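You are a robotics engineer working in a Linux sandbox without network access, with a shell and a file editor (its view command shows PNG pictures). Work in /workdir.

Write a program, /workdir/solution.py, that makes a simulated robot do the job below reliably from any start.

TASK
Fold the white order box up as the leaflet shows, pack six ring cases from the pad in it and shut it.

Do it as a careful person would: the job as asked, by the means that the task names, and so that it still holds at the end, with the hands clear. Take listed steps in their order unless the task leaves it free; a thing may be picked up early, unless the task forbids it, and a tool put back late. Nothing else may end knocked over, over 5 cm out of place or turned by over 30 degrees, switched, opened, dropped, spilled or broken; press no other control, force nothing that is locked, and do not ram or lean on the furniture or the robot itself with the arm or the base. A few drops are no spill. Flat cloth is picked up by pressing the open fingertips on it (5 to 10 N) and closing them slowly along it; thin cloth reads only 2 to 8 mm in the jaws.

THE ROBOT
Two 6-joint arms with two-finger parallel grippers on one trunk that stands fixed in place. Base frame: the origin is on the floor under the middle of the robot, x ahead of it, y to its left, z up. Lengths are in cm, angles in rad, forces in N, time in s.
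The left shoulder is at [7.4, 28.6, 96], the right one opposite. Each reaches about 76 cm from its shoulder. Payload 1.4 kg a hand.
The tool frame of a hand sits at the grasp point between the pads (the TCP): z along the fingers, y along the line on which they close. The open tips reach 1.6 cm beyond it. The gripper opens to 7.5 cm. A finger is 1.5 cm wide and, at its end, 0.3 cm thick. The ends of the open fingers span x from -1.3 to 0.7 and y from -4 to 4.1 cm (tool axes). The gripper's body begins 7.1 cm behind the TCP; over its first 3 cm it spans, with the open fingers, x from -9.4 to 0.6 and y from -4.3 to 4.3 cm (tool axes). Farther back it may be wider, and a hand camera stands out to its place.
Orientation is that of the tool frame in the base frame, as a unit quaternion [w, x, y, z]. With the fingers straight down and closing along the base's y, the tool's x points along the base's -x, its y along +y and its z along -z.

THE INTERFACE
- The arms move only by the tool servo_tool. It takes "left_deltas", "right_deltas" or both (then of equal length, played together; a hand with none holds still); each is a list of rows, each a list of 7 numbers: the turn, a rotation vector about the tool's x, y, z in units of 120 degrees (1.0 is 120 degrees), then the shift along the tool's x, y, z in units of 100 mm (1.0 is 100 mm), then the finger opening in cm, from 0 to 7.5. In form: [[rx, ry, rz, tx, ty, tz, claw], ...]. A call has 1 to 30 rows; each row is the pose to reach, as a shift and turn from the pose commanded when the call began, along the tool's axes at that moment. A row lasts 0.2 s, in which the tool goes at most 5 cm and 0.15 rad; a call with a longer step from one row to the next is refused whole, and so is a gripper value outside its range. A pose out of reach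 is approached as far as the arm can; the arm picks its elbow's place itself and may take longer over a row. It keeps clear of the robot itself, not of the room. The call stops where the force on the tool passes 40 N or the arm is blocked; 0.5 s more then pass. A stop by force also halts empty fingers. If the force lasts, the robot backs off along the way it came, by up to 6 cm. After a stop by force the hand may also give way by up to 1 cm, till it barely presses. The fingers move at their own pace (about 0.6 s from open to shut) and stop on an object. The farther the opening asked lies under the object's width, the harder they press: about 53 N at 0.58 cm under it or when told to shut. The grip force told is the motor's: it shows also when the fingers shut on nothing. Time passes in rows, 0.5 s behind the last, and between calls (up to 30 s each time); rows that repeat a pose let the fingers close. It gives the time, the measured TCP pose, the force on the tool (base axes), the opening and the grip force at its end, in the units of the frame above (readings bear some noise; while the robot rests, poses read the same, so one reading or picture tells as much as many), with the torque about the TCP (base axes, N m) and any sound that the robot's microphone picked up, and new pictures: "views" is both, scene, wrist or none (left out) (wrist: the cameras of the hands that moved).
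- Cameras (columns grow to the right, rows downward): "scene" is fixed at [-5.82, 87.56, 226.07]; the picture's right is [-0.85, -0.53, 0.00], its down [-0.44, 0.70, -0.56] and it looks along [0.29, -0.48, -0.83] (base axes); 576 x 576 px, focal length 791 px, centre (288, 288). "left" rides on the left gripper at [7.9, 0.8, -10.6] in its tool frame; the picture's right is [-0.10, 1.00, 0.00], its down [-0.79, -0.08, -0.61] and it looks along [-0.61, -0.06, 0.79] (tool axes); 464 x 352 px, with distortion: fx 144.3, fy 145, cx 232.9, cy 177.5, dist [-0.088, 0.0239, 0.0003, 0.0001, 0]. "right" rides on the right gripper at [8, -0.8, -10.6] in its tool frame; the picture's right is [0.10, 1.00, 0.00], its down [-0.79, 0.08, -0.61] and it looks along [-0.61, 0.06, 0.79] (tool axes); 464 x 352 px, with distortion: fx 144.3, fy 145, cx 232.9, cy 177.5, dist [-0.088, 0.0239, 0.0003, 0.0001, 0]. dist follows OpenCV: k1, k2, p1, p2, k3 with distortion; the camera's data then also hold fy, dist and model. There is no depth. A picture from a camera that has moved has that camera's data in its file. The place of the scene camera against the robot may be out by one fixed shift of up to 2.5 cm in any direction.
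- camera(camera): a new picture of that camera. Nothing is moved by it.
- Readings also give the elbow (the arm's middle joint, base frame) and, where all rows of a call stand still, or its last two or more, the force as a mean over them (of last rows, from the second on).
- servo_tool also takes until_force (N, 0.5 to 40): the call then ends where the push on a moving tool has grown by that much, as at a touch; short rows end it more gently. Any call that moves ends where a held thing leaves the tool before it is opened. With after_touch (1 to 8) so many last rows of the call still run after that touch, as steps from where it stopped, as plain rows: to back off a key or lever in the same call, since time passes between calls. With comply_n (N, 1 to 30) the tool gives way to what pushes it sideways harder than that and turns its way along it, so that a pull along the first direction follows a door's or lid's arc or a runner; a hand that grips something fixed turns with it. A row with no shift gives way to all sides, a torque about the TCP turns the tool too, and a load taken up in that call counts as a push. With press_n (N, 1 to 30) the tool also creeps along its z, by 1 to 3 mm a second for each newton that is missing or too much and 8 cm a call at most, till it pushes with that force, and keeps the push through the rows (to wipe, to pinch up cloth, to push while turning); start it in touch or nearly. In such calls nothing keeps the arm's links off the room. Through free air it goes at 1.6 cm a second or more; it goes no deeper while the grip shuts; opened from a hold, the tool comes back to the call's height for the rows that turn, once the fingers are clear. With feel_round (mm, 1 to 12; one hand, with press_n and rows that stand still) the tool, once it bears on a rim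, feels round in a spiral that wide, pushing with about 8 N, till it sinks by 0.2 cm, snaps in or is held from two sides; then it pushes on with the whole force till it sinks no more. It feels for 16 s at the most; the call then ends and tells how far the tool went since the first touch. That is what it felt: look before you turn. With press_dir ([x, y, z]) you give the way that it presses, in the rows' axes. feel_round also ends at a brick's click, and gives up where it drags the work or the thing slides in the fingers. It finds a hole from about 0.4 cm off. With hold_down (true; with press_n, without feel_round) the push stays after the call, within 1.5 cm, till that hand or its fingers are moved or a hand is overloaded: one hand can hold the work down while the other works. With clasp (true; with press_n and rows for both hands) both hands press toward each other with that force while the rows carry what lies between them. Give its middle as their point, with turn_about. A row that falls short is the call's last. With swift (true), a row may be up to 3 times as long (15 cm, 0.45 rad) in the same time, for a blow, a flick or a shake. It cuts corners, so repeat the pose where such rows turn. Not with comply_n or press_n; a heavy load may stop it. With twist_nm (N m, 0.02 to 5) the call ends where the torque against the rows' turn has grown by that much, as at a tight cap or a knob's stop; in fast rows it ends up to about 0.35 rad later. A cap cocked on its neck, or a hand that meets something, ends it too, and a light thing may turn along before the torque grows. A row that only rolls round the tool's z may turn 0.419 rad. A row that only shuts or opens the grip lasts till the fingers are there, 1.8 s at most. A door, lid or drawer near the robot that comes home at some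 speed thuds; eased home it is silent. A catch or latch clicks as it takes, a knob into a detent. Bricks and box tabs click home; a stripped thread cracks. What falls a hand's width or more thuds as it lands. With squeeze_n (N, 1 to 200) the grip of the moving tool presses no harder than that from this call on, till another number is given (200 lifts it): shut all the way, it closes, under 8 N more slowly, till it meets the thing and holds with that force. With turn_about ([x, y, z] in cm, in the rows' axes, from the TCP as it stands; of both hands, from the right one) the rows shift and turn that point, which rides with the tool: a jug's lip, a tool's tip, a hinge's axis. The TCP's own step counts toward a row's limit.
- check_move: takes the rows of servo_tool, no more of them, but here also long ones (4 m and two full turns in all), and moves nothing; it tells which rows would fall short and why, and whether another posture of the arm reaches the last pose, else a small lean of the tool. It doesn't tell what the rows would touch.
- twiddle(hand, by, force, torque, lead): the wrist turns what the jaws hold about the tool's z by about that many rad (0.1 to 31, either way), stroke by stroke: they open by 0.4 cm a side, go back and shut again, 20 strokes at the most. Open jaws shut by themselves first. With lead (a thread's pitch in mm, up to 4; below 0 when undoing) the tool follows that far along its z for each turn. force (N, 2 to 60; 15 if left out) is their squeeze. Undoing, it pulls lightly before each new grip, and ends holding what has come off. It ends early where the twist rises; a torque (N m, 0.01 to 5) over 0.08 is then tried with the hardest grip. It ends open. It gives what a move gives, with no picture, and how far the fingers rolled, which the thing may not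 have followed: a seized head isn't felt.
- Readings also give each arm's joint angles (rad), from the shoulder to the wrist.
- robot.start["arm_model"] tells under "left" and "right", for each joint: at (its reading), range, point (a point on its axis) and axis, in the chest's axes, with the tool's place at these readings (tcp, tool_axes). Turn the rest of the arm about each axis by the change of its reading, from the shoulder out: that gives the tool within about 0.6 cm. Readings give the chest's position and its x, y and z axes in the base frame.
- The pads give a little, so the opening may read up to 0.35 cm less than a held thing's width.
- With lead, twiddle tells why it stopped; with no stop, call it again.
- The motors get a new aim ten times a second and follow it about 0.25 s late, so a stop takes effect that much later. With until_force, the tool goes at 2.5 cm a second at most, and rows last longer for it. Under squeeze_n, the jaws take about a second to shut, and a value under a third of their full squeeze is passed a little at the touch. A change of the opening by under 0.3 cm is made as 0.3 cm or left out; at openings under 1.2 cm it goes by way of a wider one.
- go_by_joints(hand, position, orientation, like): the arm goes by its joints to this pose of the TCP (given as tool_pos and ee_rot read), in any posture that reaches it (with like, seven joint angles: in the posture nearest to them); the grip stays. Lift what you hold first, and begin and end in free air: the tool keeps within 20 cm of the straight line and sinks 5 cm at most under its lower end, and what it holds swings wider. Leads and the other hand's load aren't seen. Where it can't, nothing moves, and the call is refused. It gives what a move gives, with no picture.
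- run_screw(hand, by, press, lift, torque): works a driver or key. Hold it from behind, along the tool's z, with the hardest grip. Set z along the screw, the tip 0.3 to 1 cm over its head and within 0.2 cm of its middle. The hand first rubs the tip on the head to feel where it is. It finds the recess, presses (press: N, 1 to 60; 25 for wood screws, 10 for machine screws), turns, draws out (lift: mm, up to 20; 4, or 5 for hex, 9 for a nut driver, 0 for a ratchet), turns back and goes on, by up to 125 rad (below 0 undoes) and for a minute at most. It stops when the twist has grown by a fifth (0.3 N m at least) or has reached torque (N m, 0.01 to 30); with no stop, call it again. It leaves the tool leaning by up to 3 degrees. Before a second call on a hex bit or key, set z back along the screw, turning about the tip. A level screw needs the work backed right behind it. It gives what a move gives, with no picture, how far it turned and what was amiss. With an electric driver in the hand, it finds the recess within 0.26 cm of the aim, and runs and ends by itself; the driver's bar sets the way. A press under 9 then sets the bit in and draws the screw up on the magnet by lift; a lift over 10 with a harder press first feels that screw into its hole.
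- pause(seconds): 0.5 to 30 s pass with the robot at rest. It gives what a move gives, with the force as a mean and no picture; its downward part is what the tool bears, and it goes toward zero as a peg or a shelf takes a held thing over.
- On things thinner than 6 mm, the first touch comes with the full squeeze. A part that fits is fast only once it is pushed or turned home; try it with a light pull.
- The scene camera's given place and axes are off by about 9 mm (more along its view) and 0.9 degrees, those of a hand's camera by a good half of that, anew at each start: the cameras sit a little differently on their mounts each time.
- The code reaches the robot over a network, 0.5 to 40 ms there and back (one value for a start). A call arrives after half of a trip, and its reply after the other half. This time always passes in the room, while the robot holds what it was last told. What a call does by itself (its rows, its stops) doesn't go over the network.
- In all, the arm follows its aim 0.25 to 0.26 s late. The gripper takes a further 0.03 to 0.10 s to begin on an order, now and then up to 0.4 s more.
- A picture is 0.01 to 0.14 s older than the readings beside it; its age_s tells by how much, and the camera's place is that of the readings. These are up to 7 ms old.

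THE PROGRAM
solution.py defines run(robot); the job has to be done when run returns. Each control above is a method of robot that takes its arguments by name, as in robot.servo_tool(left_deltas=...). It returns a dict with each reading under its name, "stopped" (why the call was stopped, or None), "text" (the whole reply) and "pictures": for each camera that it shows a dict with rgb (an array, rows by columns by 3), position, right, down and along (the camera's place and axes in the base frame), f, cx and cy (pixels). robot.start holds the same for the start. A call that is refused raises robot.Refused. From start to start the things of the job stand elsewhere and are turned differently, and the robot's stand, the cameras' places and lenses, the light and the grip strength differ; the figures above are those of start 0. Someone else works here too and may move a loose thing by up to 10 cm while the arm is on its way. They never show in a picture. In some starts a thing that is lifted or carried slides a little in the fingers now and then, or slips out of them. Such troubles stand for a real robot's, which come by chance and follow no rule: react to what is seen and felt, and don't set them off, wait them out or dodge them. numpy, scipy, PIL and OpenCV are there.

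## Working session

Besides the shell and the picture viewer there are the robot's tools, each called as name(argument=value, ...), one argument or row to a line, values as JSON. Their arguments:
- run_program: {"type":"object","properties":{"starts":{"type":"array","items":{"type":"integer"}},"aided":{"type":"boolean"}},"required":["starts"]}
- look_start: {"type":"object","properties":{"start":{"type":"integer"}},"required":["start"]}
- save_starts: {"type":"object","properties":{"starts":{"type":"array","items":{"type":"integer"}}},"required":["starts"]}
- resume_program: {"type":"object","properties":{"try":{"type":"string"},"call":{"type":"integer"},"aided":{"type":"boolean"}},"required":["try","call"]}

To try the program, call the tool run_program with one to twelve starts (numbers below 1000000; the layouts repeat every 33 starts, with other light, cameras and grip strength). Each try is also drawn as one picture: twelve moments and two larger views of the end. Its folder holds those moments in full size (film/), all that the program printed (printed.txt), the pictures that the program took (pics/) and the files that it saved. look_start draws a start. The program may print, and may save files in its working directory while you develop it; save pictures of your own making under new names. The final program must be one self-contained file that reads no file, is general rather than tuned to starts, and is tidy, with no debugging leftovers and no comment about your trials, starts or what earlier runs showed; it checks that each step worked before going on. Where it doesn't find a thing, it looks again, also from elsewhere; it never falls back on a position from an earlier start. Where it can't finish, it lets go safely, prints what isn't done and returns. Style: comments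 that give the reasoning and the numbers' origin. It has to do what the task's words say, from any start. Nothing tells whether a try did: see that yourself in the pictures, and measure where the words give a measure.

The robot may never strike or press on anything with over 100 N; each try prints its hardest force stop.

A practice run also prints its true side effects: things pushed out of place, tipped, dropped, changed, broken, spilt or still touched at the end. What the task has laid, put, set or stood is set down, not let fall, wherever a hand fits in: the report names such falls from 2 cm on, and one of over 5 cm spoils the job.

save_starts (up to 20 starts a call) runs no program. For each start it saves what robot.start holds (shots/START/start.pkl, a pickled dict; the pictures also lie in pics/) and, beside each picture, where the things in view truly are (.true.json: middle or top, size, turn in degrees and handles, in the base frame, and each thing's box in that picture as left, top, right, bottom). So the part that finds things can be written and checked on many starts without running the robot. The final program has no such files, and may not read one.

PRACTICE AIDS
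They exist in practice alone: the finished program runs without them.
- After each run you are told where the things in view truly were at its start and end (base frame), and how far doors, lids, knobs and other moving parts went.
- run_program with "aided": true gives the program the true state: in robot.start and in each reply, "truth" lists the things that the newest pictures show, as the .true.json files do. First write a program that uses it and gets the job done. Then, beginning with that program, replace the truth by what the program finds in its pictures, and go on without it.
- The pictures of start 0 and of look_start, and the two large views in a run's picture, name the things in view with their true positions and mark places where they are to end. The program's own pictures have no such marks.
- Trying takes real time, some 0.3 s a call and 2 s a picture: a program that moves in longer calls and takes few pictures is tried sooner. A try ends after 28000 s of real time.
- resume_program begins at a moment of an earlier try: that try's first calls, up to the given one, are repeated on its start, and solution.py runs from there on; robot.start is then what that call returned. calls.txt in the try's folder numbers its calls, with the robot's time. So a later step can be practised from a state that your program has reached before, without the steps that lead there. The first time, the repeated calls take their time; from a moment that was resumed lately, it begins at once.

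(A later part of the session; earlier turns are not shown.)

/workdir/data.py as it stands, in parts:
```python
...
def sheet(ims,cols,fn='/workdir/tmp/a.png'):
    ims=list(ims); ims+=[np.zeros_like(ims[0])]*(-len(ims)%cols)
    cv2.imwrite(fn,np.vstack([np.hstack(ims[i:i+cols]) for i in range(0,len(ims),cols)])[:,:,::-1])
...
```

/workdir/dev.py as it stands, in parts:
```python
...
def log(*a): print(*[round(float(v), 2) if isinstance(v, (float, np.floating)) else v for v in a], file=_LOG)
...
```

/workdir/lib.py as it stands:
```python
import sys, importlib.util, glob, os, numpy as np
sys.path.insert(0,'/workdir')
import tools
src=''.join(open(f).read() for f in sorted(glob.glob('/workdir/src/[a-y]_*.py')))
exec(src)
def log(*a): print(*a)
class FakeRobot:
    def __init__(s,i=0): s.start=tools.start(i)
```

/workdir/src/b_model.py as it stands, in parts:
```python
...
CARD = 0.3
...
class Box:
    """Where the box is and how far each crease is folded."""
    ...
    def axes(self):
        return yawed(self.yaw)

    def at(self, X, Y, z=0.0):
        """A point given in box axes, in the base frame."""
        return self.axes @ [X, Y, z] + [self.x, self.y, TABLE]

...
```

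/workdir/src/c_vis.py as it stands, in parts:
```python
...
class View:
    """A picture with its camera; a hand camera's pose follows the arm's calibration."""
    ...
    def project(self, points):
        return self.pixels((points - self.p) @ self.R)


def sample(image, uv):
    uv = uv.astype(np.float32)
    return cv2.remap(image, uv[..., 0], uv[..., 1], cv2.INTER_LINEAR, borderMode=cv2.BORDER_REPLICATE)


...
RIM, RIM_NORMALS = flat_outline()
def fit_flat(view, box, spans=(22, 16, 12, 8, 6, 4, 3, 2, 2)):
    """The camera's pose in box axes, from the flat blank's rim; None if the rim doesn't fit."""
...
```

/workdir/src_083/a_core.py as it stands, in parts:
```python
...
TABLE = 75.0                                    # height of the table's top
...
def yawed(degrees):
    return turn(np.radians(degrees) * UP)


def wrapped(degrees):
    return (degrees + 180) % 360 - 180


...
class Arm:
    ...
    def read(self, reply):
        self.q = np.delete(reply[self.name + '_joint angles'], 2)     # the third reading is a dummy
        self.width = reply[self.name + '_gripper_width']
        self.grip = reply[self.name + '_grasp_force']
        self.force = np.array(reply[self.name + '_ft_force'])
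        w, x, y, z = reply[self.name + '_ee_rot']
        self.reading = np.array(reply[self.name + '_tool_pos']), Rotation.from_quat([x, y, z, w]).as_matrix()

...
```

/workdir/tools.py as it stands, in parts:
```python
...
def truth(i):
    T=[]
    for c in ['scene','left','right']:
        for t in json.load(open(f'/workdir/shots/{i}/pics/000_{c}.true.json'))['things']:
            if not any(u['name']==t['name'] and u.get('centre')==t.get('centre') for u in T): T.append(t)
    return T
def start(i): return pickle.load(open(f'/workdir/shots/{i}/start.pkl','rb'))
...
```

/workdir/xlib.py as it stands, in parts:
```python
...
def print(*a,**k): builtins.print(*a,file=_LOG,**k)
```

View /workdir/tmp/a.png

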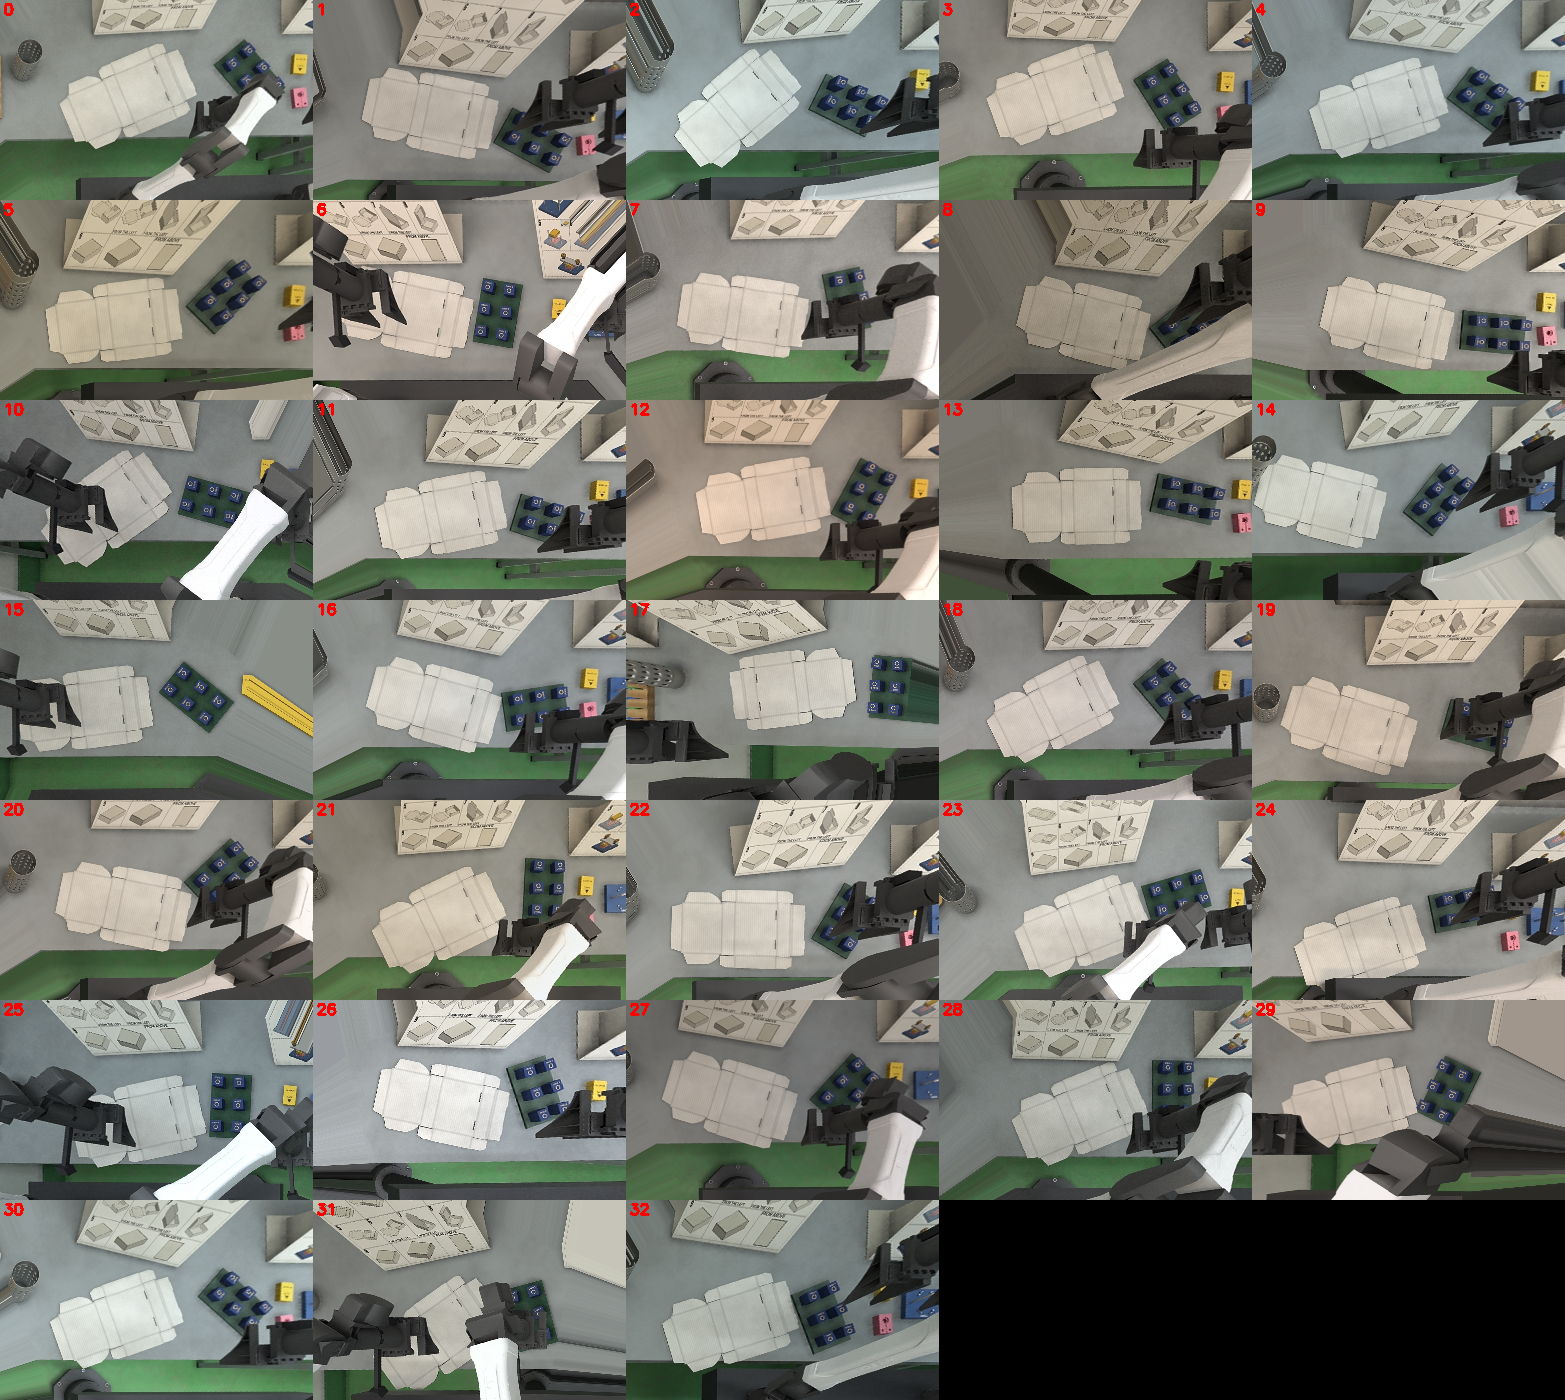

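save_starts(
  starts=[33,34,39,41,43,47,48,50,52,57,62,64,65,72,83,97],
)

```text
shots/33: start.pkl, pics/000_scene.true.json, pics/000_right.true.json, pics/000_left.true.json
shots/34: start.pkl, pics/000_scene.true.json, pics/000_right.true.json, pics/000_left.true.json
shots/39: start.pkl, pics/000_scene.true.json, pics/000_right.true.json, pics/000_left.true.json
shots/41: start.pkl, pics/000_scene.true.json, pics/000_right.true.json, pics/000_left.true.json
shots/43: start.pkl, pics/000_scene.true.json, pics/000_right.true.json, pics/000_left.true.json
shots/47: start.pkl, pics/000_scene.true.json, pics/000_right.true.json, pics/000_left.true.json
shots/48: start.pkl, pics/000_scene.true.json, pics/000_right.true.json, pics/000_left.true.json
shots/50: start.pkl, pics/000_scene.true.json, pics/000_right.true.json, pics/000_left.true.json
shots/52: start.pkl, pics/000_scene.true.json, pics/000_right.true.json, pics/000_left.true.json
shots/57: start.pkl, pics/000_scene.true.json, pics/000_right.true.json, pics/000_left.true.json
shots/62: start.pkl, pics/000_scene.true.json, pics/000_right.true.json, pics/000_left.true.json
shots/64: start.pkl, pics/000_scene.true.json, pics/000_right.true.json, pics/000_left.true.json
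shots/65: start.pkl, pics/000_scene.true.json, pics/000_right.true.json, pics/000_left.true.json
shots/72: start.pkl, pics/000_scene.true.json, pics/000_right.true.json, pics/000_left.true.json
shots/83: start.pkl, pics/000_scene.true.json, pics/000_right.true.json, pics/000_left.true.json
shots/97: start.pkl, pics/000_scene.true.json, pics/000_right.true.json, pics/000_left.true.json
```

```bash
cd /workdir && cat > src/c_wfind.py <<'EOF'


# ---------------------------------------------------------------------------------- finding things

CELL = 0.5
GRID = np.dstack(np.meshgrid(np.arange(5, 85, CELL), np.arange(-55, 75, CELL), indexing='ij'))


def from_above(view, height=0.0):
    """A picture laid out on GRID, at a height over the table, and which cells it shows."""
    points = np.dstack([GRID, np.full(GRID.shape[:2], TABLE + height)])
    uv, sight = view.project(points), points - view.p
    shows = ((uv > 1).all(2) & (uv < np.array(view.rgb.shape[1::-1]) - 2).all(2) &
             (sight @ view.R[:, 2] > 0.4 * np.linalg.norm(sight, axis=2)))
    return sample(cv2.GaussianBlur(view.rgb, (0, 0), 0.7), uv).astype(np.float32), shows


def find_blank(view):
    """The flat blank, lighter than what is round it, and the share of its rim that the picture shows."""
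    rgb, shows = from_above(view, CARD)
    light = cv2.GaussianBlur(np.log(rgb.mean(2) + 10), (0, 0), 1.3)
    fall = -np.dstack(np.gradient(light)) * shows[..., None]
    fall = (fall / np.hypot(np.linalg.norm(fall, axis=2, keepdims=True), 0.02)).astype(np.float32)
    half, best = int(35 / CELL), (-1.0, None)
    for yaw in np.arange(-180, 180, 2.5):
        i, j = (np.round(RIM @ yawed(yaw).T / CELL).astype(int)[:, :2] + half).T
        rim = np.zeros((2 * half + 1, 2 * half + 1, 2), np.float32)
        np.add.at(rim, (i, j), (RIM_NORMALS @ yawed(yaw).T)[:, :2] / len(RIM))
        score = sum(cv2.filter2D(fall[..., k], -1, rim[..., k], borderType=cv2.BORDER_CONSTANT) for k in (0, 1))
        if score.max() > best[0]:
            best = score.max(), Box(*GRID.reshape(-1, 2)[score.argmax()], yaw)
    return best[::-1]
EOF
cat > t42.py <<'EOF'
exec(open('/workdir/data.py').read())
import time
for i in sorted(map(int,os.listdir('/workdir/shots'))):
    T=tools.truth(i); b=next(t for t in T if t['name']=='white order box'); S=tools.start(i)
    out=[]
    for c in ('scene','left'):
        t=time.time(); box,s=find_blank(View(S['pictures'][c])); out.append('%5.1f %5.1f %6.1f s=%.2f'%(box.x-b['centre'][0],box.y-b['centre'][1],wrapped(box.yaw-b['yaw']),s))
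    print(i,b['centre'][:2],np.round(S['pictures']['scene']['position']),' | '.join(out),round(time.time()-t,1))
EOF
sleep 5; python3 t42.py
```

```text
0 [51.7, 14.9] [ -6.  88. 226.]   1.8  -1.9    0.5 s=0.94 |   1.8  -3.4    5.5 s=0.72 0.9
1 [43.7, 18.3] [ 14.  75. 148.]   0.3  -1.3   -1.5 s=0.93 |   0.3  -2.3    1.0 s=0.75 0.9
2 [48.9, 20.7] [ 10.  81. 140.]   1.6   0.3    0.0 s=0.95 |  -1.9   1.3    5.0 s=0.76 1.0
3 [53.7, 19.2] [ 30.  60. 167.]   0.3  -1.7    1.0 s=0.93 |  -0.7  -3.7   -1.5 s=0.66 0.9
4 [47.7, 14.3] [ 13.  97. 169.]   0.8  -0.8   -0.5 s=0.92 |   0.8  -2.8   -3.0 s=0.83 1.0
5 [42.0, 21.0] [  7.  80. 138.]   0.0  -3.0    0.5 s=0.92 |  -2.5  -1.5    0.5 s=0.75 0.9
6 [43.8, 23.0] [  2. -39. 167.]   0.2   3.5    2.0 s=0.68 |  -0.3   2.5   -5.5 s=0.76 1.0
7 [41.9, 16.0] [ 25.  65. 160.]   1.6   1.0    0.5 s=0.93 |   1.1  -1.0   -2.0 s=0.77 0.8
8 [38.3, 5.5] [  4.  63. 138.]   1.7   0.5   -1.0 s=0.93 |   0.7  -2.5    1.5 s=0.77 1.0
9 [41.2, 10.5] [ 43.  71. 143.]  -1.2  -0.5    0.5 s=0.94 |   1.3   3.0   -2.0 s=0.59 0.9
10 [49.3, 23.0] [ 11. -53. 166.]   0.7  -0.5   -1.0 s=0.75 |   2.2  -2.5   -3.5 s=0.85 1.0
11 [46.7, 11.7] [ 16.  70. 143.]  -1.7   0.8   -1.0 s=0.92 |   0.8  -0.2    1.5 s=0.82 0.9
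12 [51.4, 8.5] [ 25.  57. 160.]  -0.9   0.5    0.0 s=0.94 |   1.6  -1.0    0.0 s=0.74 1.0
13 [49.3, 8.0] [ 44.  70. 141.]  -1.8   0.5   -1.0 s=0.93 |  -6.8   4.0    4.0 s=0.52 0.9
14 [47.5, 34.2] [-12. 112. 160.]   0.5   2.3   -1.0 s=0.93 |   0.0  -2.2    1.5 s=0.70 1.0
15 [47.4, 26.8] [ 20. -44. 170.]   0.1   2.7    0.5 s=0.76 |   0.1  -0.3   -4.5 s=0.81 0.9
16 [43.8, 14.2] [ 24.  63. 160.]   3.2   1.3    0.0 s=0.94 |  -1.8   1.3   -2.5 s=0.68 1.0
17 [51.0, 13.5] [ 39. -85. 141.]   3.0  -3.0   -0.5 s=0.78 |  20.0 -16.0 -105.5 s=0.47 0.8
18 [46.9, 17.0] [ 20.  73. 153.]   2.1   2.0    1.5 s=0.94 |   1.6  -3.5    1.5 s=0.72 0.8
19 [38.9, 27.6] [ 16.  68. 166.]  -0.9  -2.6   -1.5 s=0.94 |  -0.9  -1.6   -1.5 s=0.75 0.7
20 [44.5, 17.7] [  8.  87. 183.]   2.0  -3.2   -0.5 s=0.92 |   0.0  -3.2    2.0 s=0.63 0.8
21 [45.3, 12.1] [ 20.  47. 172.]  -0.8   1.9    0.0 s=0.94 |  -1.3   0.4    5.0 s=0.82 0.7
22 [36.9, 17.6] [ 11.  63. 153.]   1.6   0.9    1.0 s=0.88 |  -0.4  -1.1    3.5 s=0.84 0.8
23 [42.6, 5.2] [ 20.  28. 173.]  -0.6   1.8    2.5 s=0.81 |  -1.6   4.3    2.5 s=0.77 0.7
24 [32.6, 19.7] [  9.  80. 146.]   0.9   0.8   -0.5 s=0.82 |  -2.1   2.3   -0.5 s=0.58 0.9
25 [41.2, 8.0] [ 15. -60. 161.]   1.3   0.5   -0.5 s=0.79 |   0.3  -2.0    2.0 s=0.79 0.8
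26 [45.1, 12.9] [ 31.  78. 138.]   2.4  -0.4    0.5 s=0.94 |  -0.1  -1.4    3.0 s=0.71 0.8
27 [48.9, 23.2] [ 27.  62. 170.]  -0.4  -0.7   -0.5 s=0.95 |   0.6   2.3    2.0 s=0.54 0.8
28 [47.5, 6.0] [ 17.  50. 159.]  -1.0   2.0    0.5 s=0.87 |   0.5   1.0   -2.0 s=0.69 0.9
29 [50.3, 25.1] [ 33. -73. 148.]  -0.3  -0.6   -1.0 s=0.80 |   2.2   0.9   -1.0 s=0.66 0.7
30 [46.6, 16.0] [ 26.  75. 151.]  -2.1   1.5    1.0 s=0.93 |   1.4  -2.5    1.0 s=0.82 0.8
31 [40.8, 15.2] [ 33. -41. 161.]  -0.8  -1.2    0.0 s=0.52 |   0.2   2.3   -2.5 s=0.76 0.7
32 [39.9, 22.5] [-10. 107. 157.]   2.6   0.0   -0.5 s=0.94 |  -0.9  -1.0   -0.5 s=0.89 0.9
33 [51.7, 14.9] [  5.  95. 170.]   2.3  -1.4    0.5 s=0.94 |  -4.7   9.1 -177.0 s=0.66 0.8
34 [43.7, 18.3] [ 10.  78. 143.]  -0.2  -1.8   -1.5 s=0.94 |   0.8  -3.3    1.0 s=0.72 0.9
39 [43.8, 23.0] [ 26.  84. 146.]   2.7   0.0    2.0 s=0.93 |  -1.3   1.5   -5.5 s=0.78 0.7
41 [38.3, 5.5] [ 16.  95. 161.]   0.2   0.0    1.5 s=0.93 |  -0.8  -3.0   -1.0 s=0.68 0.9
43 [49.3, 23.0] [  5. -42. 170.]   0.2  -0.5   -1.0 s=0.84 |   1.2  -1.5   -3.5 s=0.86 0.8
47 [47.5, 34.2] [ -3. -55. 197.]   3.0  -1.7   -1.0 s=0.84 |   0.0  -1.7    1.5 s=0.77 0.9
48 [47.4, 26.8] [  6. -66. 194.]  -0.4   0.7    0.5 s=0.66 |   1.1  -1.3   -4.5 s=0.83 0.8
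50 [51.0, 13.5] [ 27. -80. 145.]  -0.5  -2.5   -0.5 s=0.93 |   9.0 -14.0 -105.5 s=0.56 0.9
52 [38.9, 27.6] [  6.  91. 137.]   0.1  -0.6   -1.5 s=0.92 |  -0.4  -1.1   -1.5 s=0.60 0.9
57 [32.6, 19.7] [  8. 114. 160.]   1.9  -0.2   -0.5 s=0.81 |  -1.6   1.3   -0.5 s=0.65 1.0
62 [50.3, 25.1] [ 18. -61. 157.]  -1.3   0.4    1.5 s=0.76 |   0.2   0.4   -1.0 s=0.81 0.9
64 [40.8, 15.2] [ -5. 103. 160.]   3.2   0.3    0.0 s=0.85 |  -0.3   1.8   -2.5 s=0.71 1.0
65 [39.9, 22.5] [ 10.  81. 143.]   0.6  -1.0   -0.5 s=0.89 |  -0.4  -0.5   -0.5 s=0.81 0.9
72 [43.8, 23.0] [  2.  79. 140.]   2.7  -0.5    2.0 s=0.92 |  -0.8   1.0   -8.0 s=0.59 1.0
83 [51.0, 13.5] [  31. -116.  157.]   0.0   5.5   -0.5 s=0.91 |   1.5  -2.5   -0.5 s=0.46 0.9
97 [40.8, 15.2] [ -1.  71. 142.]   2.2   0.3    0.0 s=0.84 |  -0.3   2.8   -2.5 s=0.74 1.0
```

```bash
cd /workdir && cat > t43.py <<'EOF'
exec(open('/workdir/data.py').read())
ims=[]
for i in (0,6,8,10,14,17,20,25,26,29,47,64):
    S=tools.start(i); im=S['pictures']['right']['rgb'].copy(); cv2.putText(im,str(i),(3,14),0,0.5,(255,0,0),2); ims.append(im)
sheet(ims,3)
EOF
python3 t43.py; ls runs/076_start11/pics | tail -8
```

```text
359_right.json
359_right.png
360_scene.json
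360_scene.png
364_left.json
364_left.png
367_scene.json
367_scene.png
```

View /workdir/tmp/a.png

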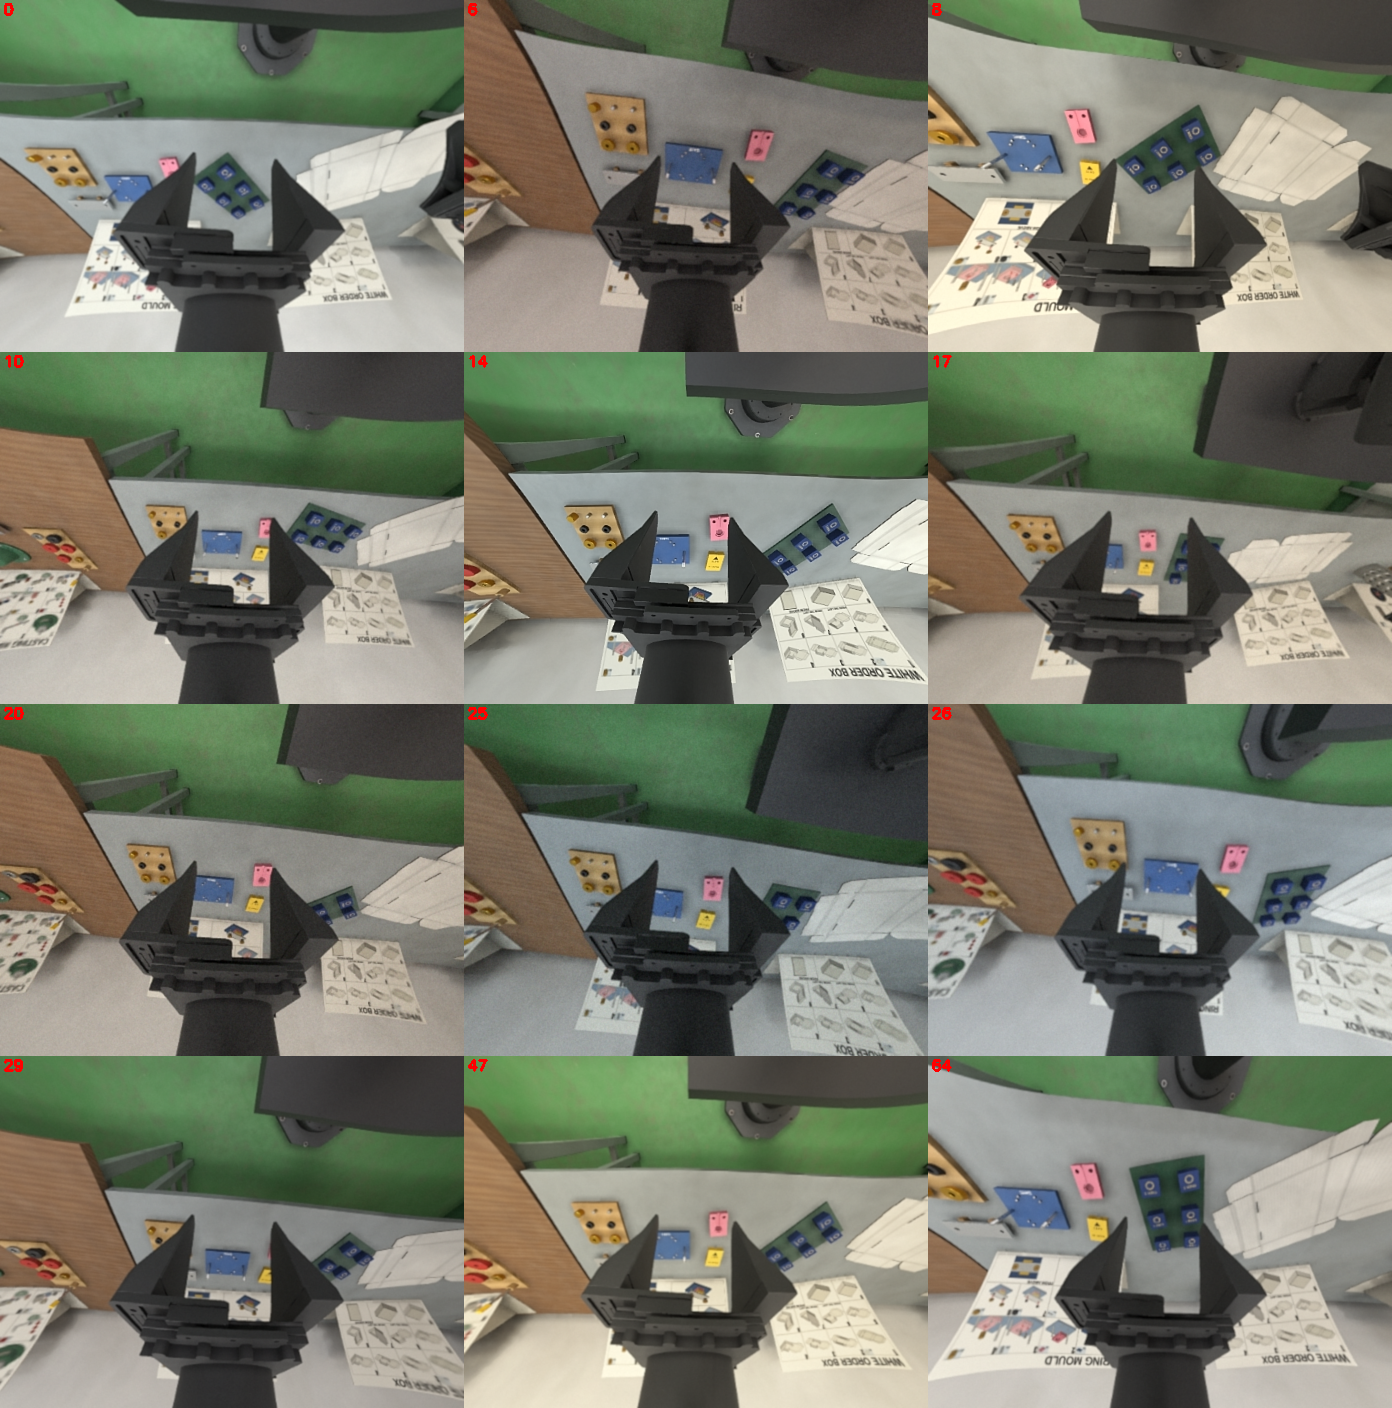

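```bash
cd /workdir && cat > src/c_wfind.py <<'EOF'


# ---------------------------------------------------------------------------------- finding things

CELL = 0.5
GRID = np.dstack(np.meshgrid(np.arange(5, 85, CELL), np.arange(-55, 75, CELL), indexing='ij'))
CASE, CASE_HEIGHT, PAD = 4.0, 2.6, 0.6          # a ring case's width and height, and the pad's thickness


def from_above(view, image, height=0.0):
    """An image that belongs to a view, laid out on GRID at a height over the table, and which cells it shows."""
    points = np.dstack([GRID, np.full(GRID.shape[:2], TABLE + height)])
    uv, sight = view.project(points), points - view.p
    shows = ((uv > 1).all(2) & (uv < np.array(image.shape[1::-1]) - 2).all(2) &
             (sight @ view.R[:, 2] > 0.4 * np.linalg.norm(sight, axis=2)))
    return sample(image, uv), shows


def find_blank(view, yaws):
    """The flat blank, which is lighter than what is round it, and the share of its rim that the picture shows."""
    grey, shows = from_above(view, cv2.GaussianBlur(view.rgb.mean(2, dtype=np.float32), (0, 0), 0.7), CARD)
    fall = -np.dstack(np.gradient(cv2.GaussianBlur(np.log(grey + 10), (0, 0), 1.3))) * shows[..., None]
    fall = (fall / np.hypot(np.linalg.norm(fall, axis=2, keepdims=True), 0.02)).astype(np.float32)
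    half, fits = int(35 / CELL), []
    for yaw in yaws:
        i, j = (np.round(RIM @ yawed(yaw).T / CELL).astype(int)[:, :2] + half).T
        rim = np.zeros((2 * half + 1, 2 * half + 1, 2), np.float32)
        np.add.at(rim, (i, j), (RIM_NORMALS @ yawed(yaw).T)[:, :2] / len(RIM))
        score = sum(cv2.filter2D(fall[..., k], -1, rim[..., k], borderType=cv2.BORDER_CONSTANT) for k in (0, 1))
        fits += [(Box(*GRID.reshape(-1, 2)[score.argmax()], wrapped(yaw)), score.max())]
    return max(fits, key=lambda fit: fit[1])


def tints(view):
    """How green (floor, pad) and how blue (ring cases) each pixel is, from 0 to 1, free of the camera's colour cast."""
    rgb = cv2.GaussianBlur(view.rgb.astype(np.float32), (0, 0), 0.6)
    light = rgb.min(2)
    white = np.median(rgb[light >= np.percentile(light, 75)], 0)          # table and card
    red, green, blue = np.moveaxis(np.log(rgb / white + 0.06), 2, 0)
    return np.clip((green - red - 0.1) / 0.15, 0, 1), np.clip((blue - green - 0.1) / 0.25, 0, 1)


def table_edge(views):
    """The x of the table's near edge, which runs along y: the green floor shows on the robot's side of it."""
    maps = [from_above(view, tints(view)[0]) for view in views]
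    count = np.sum([shows for _, shows in maps], (0, 2))
    green = np.sum([green * shows for green, shows in maps], (0, 2)) / np.maximum(count, 1)
    xs = GRID[:, 0, 0]
    steps = (green[:-4] - green[4:]) * (count[:-4] > 100) * (xs[:-4] < 40)
    return xs[steps.argmax() + 2] if steps.max() > 0.15 else xs[np.argmax(count > 100)]


def case_rim(view, centre, yaw, grown):
    """Pixels round the outline of a ring case that is larger by `grown` on each side, from those of its centre."""
    corners = np.array([*product((-1, 1), repeat=3)]) * (np.array([CASE, CASE, CASE_HEIGHT]) / 2 + grown)
    hull = cv2.convexHull((view.project(centre + corners @ yawed(yaw).T) - view.project(centre)).astype(np.float32))[:, 0]
    ring = np.r_[hull, hull[:1]]
    way = np.r_[0, np.cumsum(np.linalg.norm(np.diff(ring, axis=0), axis=1))]
    return np.column_stack([np.interp(np.linspace(0, way[-1], 60), way, side) for side in ring.T])


def fit_case(view, blue, centre):
    """Centre and yaw of the ring case near `centre`, and how well it is blue within its outline and not outside."""
    yaw = 0.0
    for reach, swing, margin in ((1.5, 45, 0.5), (0.4, 12, 0.25), (0.12, 4, 0.2)):
        centres = centre + [(x, y, 0) for x, y in product(np.linspace(-reach, reach, 9), repeat=2)]
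        uv, yaws = view.project(centres)[:, None], yaw + np.linspace(-swing, swing, 9)
        scores = np.array([(sample(blue, uv + case_rim(view, centre, a, -margin)) -
                            sample(blue, uv + case_rim(view, centre, a, margin))).mean(1) for a in yaws])
        i, j = np.unravel_index(scores.argmax(), scores.shape)
        centre, yaw = centres[j], yaws[i]
    return centre, yaw, scores.max()


def find_cases(view, height=PAD):
    """Centre, yaw and score of each ring case in view, taking them to stand at this height over the table."""
    blue = cv2.morphologyEx(tints(view)[1], cv2.MORPH_CLOSE, np.ones((3, 3)))     # they carry a white print
    plan, shows = from_above(view, blue, height + CASE_HEIGHT / 2)
    filled, cases = cv2.blur(plan * shows, (9, 9)), []
    while filled.max() > 0.5:
        spot = GRID.reshape(-1, 2)[filled.argmax()]
        centre, yaw, score = fit_case(view, blue, np.r_[spot, TABLE + height + CASE_HEIGHT / 2])
        filled[np.linalg.norm(GRID - spot, axis=2) < 3.5] = 0
        if score > 0.4 and all(np.linalg.norm(centre - other) > 3.5 for other, *_ in cases):
            cases.append((centre, yaw, score))
    return cases
EOF
cat > t44.py <<'EOF'
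exec(open('/workdir/data.py').read())
import time
ims=[]
for i in sorted(map(int,os.listdir('/workdir/shots'))):
    T=tools.truth(i); b=next(t for t in T if t['name']=='white order box'); S=tools.start(i)
    pk=[t['centre'][0]-12.5 for t in T if t['name'].startswith('pink')]
    C=[t for t in T if t['name']=='ring case']
    vs=[]
    for c in ('left','right'):
        v=View(S['pictures'][c]); box,s=find_blank(v,b['yaw']+np.arange(-10,11,2.5)); f=fit_flat(v,box)
        if f:
            tb=Box(*b['centre'][:2],b['yaw']); v.R,v.p=tb.axes@f[0],tb.at(*f[1]); vs.append(v)
    if not vs: print(i,'none'); continue
    t=time.time(); out=[]
    for v in vs:
        for c,yaw,s in find_cases(v):
            tt=min(C,key=lambda t:np.linalg.norm(t['centre']-c)); e=c-tt['centre']
            out.append('%.1f,%.1f,%d(%.2f)'%(e[0],e[1],(yaw-tt['yaw']+45)%90-45,s))
    print(i,len(vs),'edge',table_edge(vs),pk,' '.join(out),round(time.time()-t,1))
    if i in (6,8,25,26,14,64): ims+= [vs[0].rgb, (np.dstack([np.zeros(vs[0].rgb.shape[:2]),*tints(vs[0])])*255).astype(np.uint8)]
sheet(ims,4)
EOF
python3 t44.py
```

```text
0 2 edge 32.5 [35.0] 0.4,-0.5,-2(0.59) 0.6,-0.3,12(0.43) 0.6,-0.1,-5(0.44) 0.3,-0.1,-4(0.53) 0.5,-0.4,0(0.49) 0.4,-0.2,0(0.60) 0.3
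1 2 edge 19.0 [20.0] 0.0,-0.7,-4(0.54) -0.0,-0.4,6(0.66) 0.1,-0.4,-2(0.60) 0.1,-0.6,-4(0.55) -0.0,-0.4,2(0.72) 0.0,-0.3,0(0.78) 0.2,-0.1,0(0.65) 0.2,0.0,2(0.82) 0.2,-0.2,0(0.74) 0.0,-0.1,0(0.91) 0.1,-0.3,0(0.75) 0.0,-0.2,0(0.91) 0.3
2 1 edge 27.5 [30.0] 0.2,-0.2,-10(0.55) 0.4,-0.3,-8(0.48) 0.3,-0.3,-1(0.41) 0.1
3 2 edge 27.5 [30.0] 0.4,-0.3,3(0.59) 0.3,-0.3,6(0.43) 0.0,-0.1,6(0.46) 0.3,-0.3,0(0.61) 0.2,-0.0,3(0.63) 0.3,0.2,14(0.45) 0.3
4 2 edge 28.0 [30.0] 0.4,-0.4,-2(0.59) 0.5,-0.5,-7(0.46) 0.6,-0.6,-2(0.41) 0.3,-0.5,-6(0.56) 0.4,-0.2,0(0.66) 0.4,-0.1,3(0.57) 0.3,-0.1,-2(0.70) 0.3,-0.2,0(0.73) 0.3,-0.3,0(0.81) 0.5,-0.4,0(0.62) 0.3
5 2 edge 23.0 [25.0] 0.3,-0.4,2(0.45) 0.0,-0.5,3(0.55) 0.4,-0.2,-13(0.47) 0.3,-0.1,-8(0.54) 0.4,-0.4,2(0.57) 0.1,-0.2,-3(0.73) 0.1,-0.1,0(0.79) 0.3
6 2 edge 18.0 [20.0] 0.3,-0.7,1(0.45) 0.5,-0.7,-9(0.41) 0.2,-0.3,-2(0.54) 0.0,-0.2,-2(0.61) -0.1,-0.4,2(0.51) -7.3,-30.7,3(0.42) 0.2,-0.2,2(0.47) 0.1,0.0,0(0.48) -0.2,0.1,-3(0.58) 0.4
7 2 edge 28.0 [] 0.7,-0.6,12(0.51) 0.6,-0.6,8(0.54) 0.5,-0.5,6(0.64) 0.3,-0.6,7(0.58) 0.3,-0.5,3(0.69) 0.7,-0.2,4(0.42) 0.6,-0.0,1(0.60) 0.5,-0.2,0(0.57) 0.3,-0.3,0(0.79) 0.4,-0.2,0(0.71) 0.4,-0.2,0(0.70) 0.3,-0.2,0(0.79) 0.3
8 2 edge 19.0 [] 0.3,-0.6,-6(0.59) 0.5,-0.6,1(0.51) 0.3,-0.5,-6(0.63) 0.4,-0.4,0(0.63) 0.1,-0.4,-1(0.71) 0.2,-0.2,0(0.74) 0.4,-0.1,-4(0.57) 0.4,-0.3,0(0.70) 0.3,-0.2,0(0.77) 0.4,-0.0,0(0.62) 0.1,0.0,0(0.67) 0.1,-0.1,0(0.79) 0.2
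9 2 edge 23.5 [25.0] 0.2,-0.6,10(0.56) 0.3,-0.5,8(0.57) 0.1,-0.6,9(0.62) 0.2,-0.4,5(0.64) 0.2,-0.4,0(0.72) 0.5,-0.2,1(0.40) 0.2,-0.1,1(0.77) 0.3,-0.2,0(0.62) 0.2,-0.3,0(0.78) 0.2,-0.1,0(0.79) 0.2,-0.2,0(0.62) 0.3
10 2 edge 32.5 [] 0.3,-0.3,4(0.54) 0.4,-0.4,-12(0.54) 0.2,-0.3,-6(0.61) 0.5,-0.3,-11(0.52) 0.4,-0.2,-3(0.65) 0.6,-0.0,3(0.55) 0.5,0.3,-7(0.52) 0.7,0.6,-15(0.41) 0.4,0.1,-5(0.60) 0.6,0.3,-13(0.46) 0.4,0.3,-7(0.48) 0.5
11 2 edge 28.0 [] -0.0,-0.5,-13(0.54) 0.1,-0.4,-12(0.54) -0.1,-0.4,9(0.58) -0.1,-0.2,-7(0.65) 0.1,-0.1,0(0.46) 0.1,-0.0,6(0.54) -0.0,-0.0,2(0.66) 0.1,-0.2,2(0.56) 0.0,-0.3,-2(0.59) 0.1,0.1,0(0.56) -0.1,-0.1,0(0.69) 0.3
12 2 edge 27.5 [30.0] 0.2,-0.3,-7(0.51) 0.2
13 2 edge 27.5 [] 0.1,-0.7,19(0.51) 0.3,-0.6,-4(0.54) 0.2,-0.6,-15(0.42) 0.3,-0.3,0(0.54) 0.5,-0.2,3(0.54) 0.2,-0.1,2(0.64) 0.2,-0.2,0(0.65) 0.2
14 2 edge 28.5 [30.0] 0.7,-0.7,-1(0.48) 0.4,-0.7,-1(0.58) 0.4,-0.5,1(0.65) -6.9,-30.6,35(0.41) 0.3,-0.2,-1(0.61) 0.2,-0.1,5(0.62) -0.1,-0.4,4(0.52) -0.2,-0.7,0(0.46) -0.2,-0.7,-3(0.45) 0.2,-0.2,-1(0.64) 0.5
15 2 edge 28.0 [] -0.1,-0.4,-6(0.65) -0.1,-0.5,-7(0.55) -0.1,-0.4,-8(0.46) 0.0,-0.5,-5(0.62) -0.1,-0.3,-4(0.43) 0.2,-0.6,-2(0.62) -0.4,-0.7,2(0.41) -0.1,0.1,0(0.53) 0.3,0.4,1(0.45) 0.4
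16 2 edge 27.0 [30.0] 0.7,-0.9,11(0.43) 0.5,-0.8,8(0.52) 0.6,-0.5,10(0.47) 0.4,-0.6,6(0.55) 0.2,-0.3,-2(0.62) 0.1,0.1,-11(0.58) 0.3,0.2,14(0.52) 0.4,0.2,12(0.51) 0.1,-0.1,3(0.63) 0.2,0.1,12(0.60) 0.3
17 none
18 1 edge 27.5 [30.0] -0.2,-0.2,-2(0.70) -0.3,-0.1,-1(0.51) 0.0,-0.2,-3(0.47) 0.2
19 2 edge 18.5 [20.0] 0.5,-0.5,6(0.66) 0.7,-0.6,-9(0.52) 0.6,-0.2,-4(0.61) 0.5,-0.4,-9(0.57) 0.4,-0.4,0(0.70) 0.4,-0.3,0(0.74) -5.1,-25.0,15(0.41) 0.6,-25.0,16(0.40) 0.4,0.4,-15(0.51) 0.4,0.1,0(0.68) 0.4,0.0,1(0.80) 0.4,-0.1,0(0.90) 0.5,0.1,3(0.60) 0.5,-0.1,0(0.74) 0.3
20 2 edge 27.5 [30.0] 0.1,-0.5,1(0.66) 0.1,0.1,2(0.54) 0.1,0.0,-7(0.43) 0.3
21 1 edge 27.5 [] 0.5,-0.6,-20(0.43) 0.1
22 2 edge 19.0 [20.0] 0.5,-0.5,-7(0.53) 0.3,-0.5,-4(0.57) 0.6,-0.4,3(0.50) 0.3,-0.4,-1(0.61) 0.2,-0.3,-1(0.67) 0.2,-0.5,-1(0.61) 0.6,-0.2,2(0.62) 0.5,-0.3,2(0.62) 0.3,-0.1,0(0.78) 0.4,-0.2,0(0.64) 0.5,-0.3,0(0.71) 0.3,-0.3,0(0.80) 0.4
23 2 edge 22.5 [] 0.1,-0.7,7(0.51) -0.0,-0.3,-5(0.52) -0.1,-0.1,-18(0.46) 0.0,-0.1,0(0.53) -0.0,-0.1,0(0.73) -0.1,-0.1,-3(0.72) 0.2
24 2 edge 18.0 [] 0.4,-0.7,16(0.51) 0.3,-0.5,8(0.60) 0.2,-0.4,4(0.67) 0.2,-0.7,5(0.59) 0.2,-0.7,6(0.59) 0.3,-0.1,-1(0.61) 0.5,-0.4,-2(0.58) 0.2,-0.2,2(0.70) 0.2,-0.2,0(0.68) 0.4,-0.3,0(0.58) 0.3,-0.5,-1(0.55) 0.5
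25 2 edge 23.0 [25.0] 0.4,-0.5,14(0.51) 0.3,-0.4,6(0.52) 0.3,-0.3,3(0.65) 0.3,0.2,-5(0.54) 0.3,-0.0,-4(0.64) 0.1,0.4,42(0.42) 0.2
26 2 edge 23.0 [] 0.0,-0.4,4(0.65) -0.2,-0.3,3(0.69) -0.0,-0.3,1(0.77) 0.2,-0.2,-2(0.41) 0.1,0.2,16(0.57) 0.1,0.4,-35(0.43) 0.0,0.1,12(0.59) 0.1,-0.0,10(0.40) 0.2,0.1,10(0.49) 0.4
27 2 edge 32.5 [] 0.4,-0.4,-1(0.70) 0.5,-0.8,-8(0.50) -0.3,-1.0,-2(0.41) 0.6,-0.1,0(0.56) -0.2,-0.7,-1(0.46) 0.4,-0.1,1(0.63) 0.4
28 2 edge 27.5 [30.0] -0.0,-0.5,-21(0.52) 0.0,-0.3,-4(0.56) 0.2,0.1,5(0.56) 0.3,0.0,7(0.45) -0.2,-0.0,0(0.71) -0.1,-0.1,2(0.56) 0.0,-0.1,0(0.47) 0.1,0.1,3(0.57) 0.3
29 2 edge 32.5 [] 0.3,-0.3,-2(0.67) 0.5,0.2,-5(0.50) -0.2,-0.8,-9(0.43) 0.4,0.2,0(0.54) 0.3
30 2 edge 27.5 [30.0] 0.0,-0.5,-2(0.58) -0.4,-0.1,-4(0.43) 0.2,-0.4,0(0.59) 0.2,-0.0,-22(0.45) 0.0,-0.1,-6(0.56) -0.1,-0.3,1(0.50) 0.2,-0.2,5(0.55) 0.0,-0.0,0(0.65) -0.1,-0.1,1(0.72) 0.3
31 2 edge 24.0 [25.0] 0.4,-0.6,13(0.49) 0.2,-0.5,7(0.48) 0.2,-0.5,5(0.54) 0.2,-0.3,5(0.64) 0.1,-0.2,1(0.73) 4.9,-23.4,-13(0.40) 4.8,-31.3,-13(0.43) 0.2,-0.2,0(0.66) 0.1,-0.2,-1(0.76) 0.1,-0.1,0(0.86) 0.1,-0.1,0(0.67) 0.0,-0.0,0(0.85) 0.2,0.1,-4(0.42) 0.4
32 2 edge 24.0 [25.0] 0.5,-0.5,3(0.54) 0.3,-0.5,0(0.61) 0.3,-0.4,0(0.75) 0.4,-0.3,1(0.65) 0.5,0.0,0(0.56) 0.3,-0.2,0(0.87) 0.3,-0.2,1(0.79) 0.4,-0.0,-1(0.65) 0.3,-0.1,1(0.66) 0.4
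33 2 edge 32.5 [35.0] 0.4,-0.4,-1(0.59) 0.5,0.0,-8(0.46) 0.6,-0.1,12(0.45) 0.3,0.0,-6(0.53) 0.3,-0.1,1(0.63) 0.3,-0.2,-1(0.53) 0.3
34 2 edge 18.5 [20.0] -0.1,-0.5,0(0.73) 0.0,-0.5,-2(0.66) -0.1,-0.5,1(0.73) -0.1,-0.4,2(0.77) 0.1,-0.4,-4(0.66) -0.0,-0.3,0(0.76) 2.9,-21.4,30(0.42) 2.8,-29.3,30(0.46) 8.7,-29.3,32(0.42) 0.1,-0.1,-1(0.71) 0.0,0.0,0(0.81) 0.1,-0.2,0(0.80) -0.1,-0.1,0(0.87) -0.1,-0.3,0(0.91) -0.1,-0.2,0(0.95) 0.4
39 2 edge 18.5 [20.0] 0.0,-0.5,10(0.55) 0.2,-0.5,-2(0.58) -0.1,-0.4,9(0.59) -0.1,-0.3,2(0.79) -0.1,-0.4,4(0.67) -0.3,-0.2,3(0.71) -7.1,-29.9,0(0.41) -10.0,-36.4,6(0.41) -7.2,-37.9,1(0.42) 0.2,-0.2,6(0.60) 0.1,-0.2,1(0.63) -0.0,0.0,1(0.80) -0.1,-0.1,0(0.87) 0.0,-0.1,0(0.72) 0.3
41 1 edge 18.0 [20.0] 0.2,-0.4,2(0.58) 0.2,-0.4,-4(0.60) 0.2,-0.4,-4(0.65) 0.1,-0.3,0(0.75) 0.3,-0.3,0(0.67) 0.1,-0.2,-1(0.74) 0.1
43 2 edge 32.5 [35.0] 0.3,-0.2,1(0.58) 0.4,-0.4,-7(0.54) 0.5,-0.3,-6(0.56) 0.3,-0.2,-4(0.70) 0.4,-0.1,0(0.73) 1.9,-21.7,15(0.42) 0.0,0.2,-12(0.50) 0.2,0.3,-2(0.49) 0.1,0.2,-6(0.55) 0.1,0.2,-7(0.66) 0.1,-0.1,-8(0.56) 0.4,0.3,25(0.44) 0.6
47 2 edge 28.0 [30.0] 0.4,-0.6,-7(0.52) 0.3,-0.6,-7(0.55) 0.4,-0.5,-1(0.53) 0.2,-0.5,-5(0.63) 0.2,-0.4,0(0.63) 0.4,-0.2,0(0.52) 0.3,0.0,6(0.54) 0.4,-0.1,-1(0.52) 0.4
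48 2 edge 27.5 [30.0] -0.0,-0.3,-6(0.57) 0.2,-0.4,-1(0.57) -2.4,-22.3,41(0.42) 0.2,0.1,0(0.51) -0.2,-0.4,3(0.45) -0.0,-0.0,0(0.62) 0.4
50 1 edge 27.5 [30.0] 0.9,-0.5,28(0.44) 0.7,-0.5,20(0.48) 0.8,-0.2,0(0.52) 0.4,-0.2,13(0.51) 0.4,-0.1,9(0.62) 0.1
52 2 edge 19.0 [20.0] 0.7,-0.4,-6(0.61) 0.6,-0.6,-3(0.64) 0.7,-0.5,-9(0.55) 0.4,-0.4,-7(0.69) 0.5,-0.2,0(0.49) -5.1,-25.1,18(0.42) 0.5,-0.1,-1(0.76) 0.4,0.0,0(0.81) 0.6,-0.2,0(0.81) 0.4,-0.1,0(0.87) 0.5,-0.2,0(0.92) 0.5,0.2,0(0.45) 0.3
57 1 edge 18.0 [] 0.3,-0.5,10(0.58) 0.3,-0.6,15(0.52) 0.2,-0.4,5(0.62) 0.1,-0.5,8(0.59) 0.1,-0.7,7(0.52) 0.2
62 2 edge 32.5 [] 0.4,-0.5,-9(0.57) 0.6,-0.5,-9(0.51) 0.3,-0.3,-1(0.73) 0.3,-0.3,-3(0.64) -8.1,-25.8,25(0.41) 0.5,0.2,-7(0.51) 0.2,-0.2,-10(0.44) -0.2,-0.6,-10(0.47) 0.4,0.3,-1(0.53) 0.5
64 2 edge 23.0 [25.0] 0.6,-0.8,9(0.44) 0.2,-0.6,8(0.45) 0.1,-0.4,5(0.50) 0.2,-0.3,6(0.62) 0.1,-0.3,1(0.70) 0.3,-0.1,0(0.53) 0.3,0.1,-1(0.59) 0.0,-0.0,-1(0.87) 0.1,-0.1,0(0.69) 0.1,-0.1,1(0.84) 0.2,-0.1,-1(0.73) 0.5
65 2 edge 23.0 [] 0.5,-0.5,6(0.53) 0.4,-0.4,6(0.61) 0.2,-0.4,-2(0.65) 0.4,-0.4,0(0.56) 0.2,-0.4,0(0.78) 0.2,-0.4,0(0.73) 0.4,-0.1,0(0.76) 0.4,-0.1,2(0.61) 0.3,-0.2,1(0.85) 0.3,-0.2,0(0.90) 0.3,-0.0,1(0.69) 0.4
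72 2 edge 18.0 [] 0.1,-0.5,-10(0.53) 0.0,-0.4,-4(0.57) -0.2,-0.3,0(0.64) -0.1,-0.3,-1(0.74) 0.1,-0.2,0(0.44) -0.1,0.2,-9(0.45) -0.2,0.2,-10(0.50) -0.3,0.0,-8(0.44) -0.3,0.3,-3(0.59) 0.4
83 1 edge 27.5 [30.0] 1.0,-0.9,17(0.42) 0.8,-0.5,-23(0.48) 0.5,-0.2,5(0.56) 0.4,-0.2,6(0.63) 0.3,-0.4,13(0.55) 0.1
97 2 edge 23.0 [25.0] 0.3,-0.6,16(0.44) 0.2,-0.3,6(0.62) 0.1,-0.5,8(0.47) 0.1,-0.4,6(0.48) 0.1,-0.3,1(0.71) 0.4,-0.0,0(0.51) 0.2,-0.1,-1(0.59) 0.1,0.0,0(0.80) 0.2,-0.1,0(0.80) 0.2,0.0,0(0.57) 0.4
```

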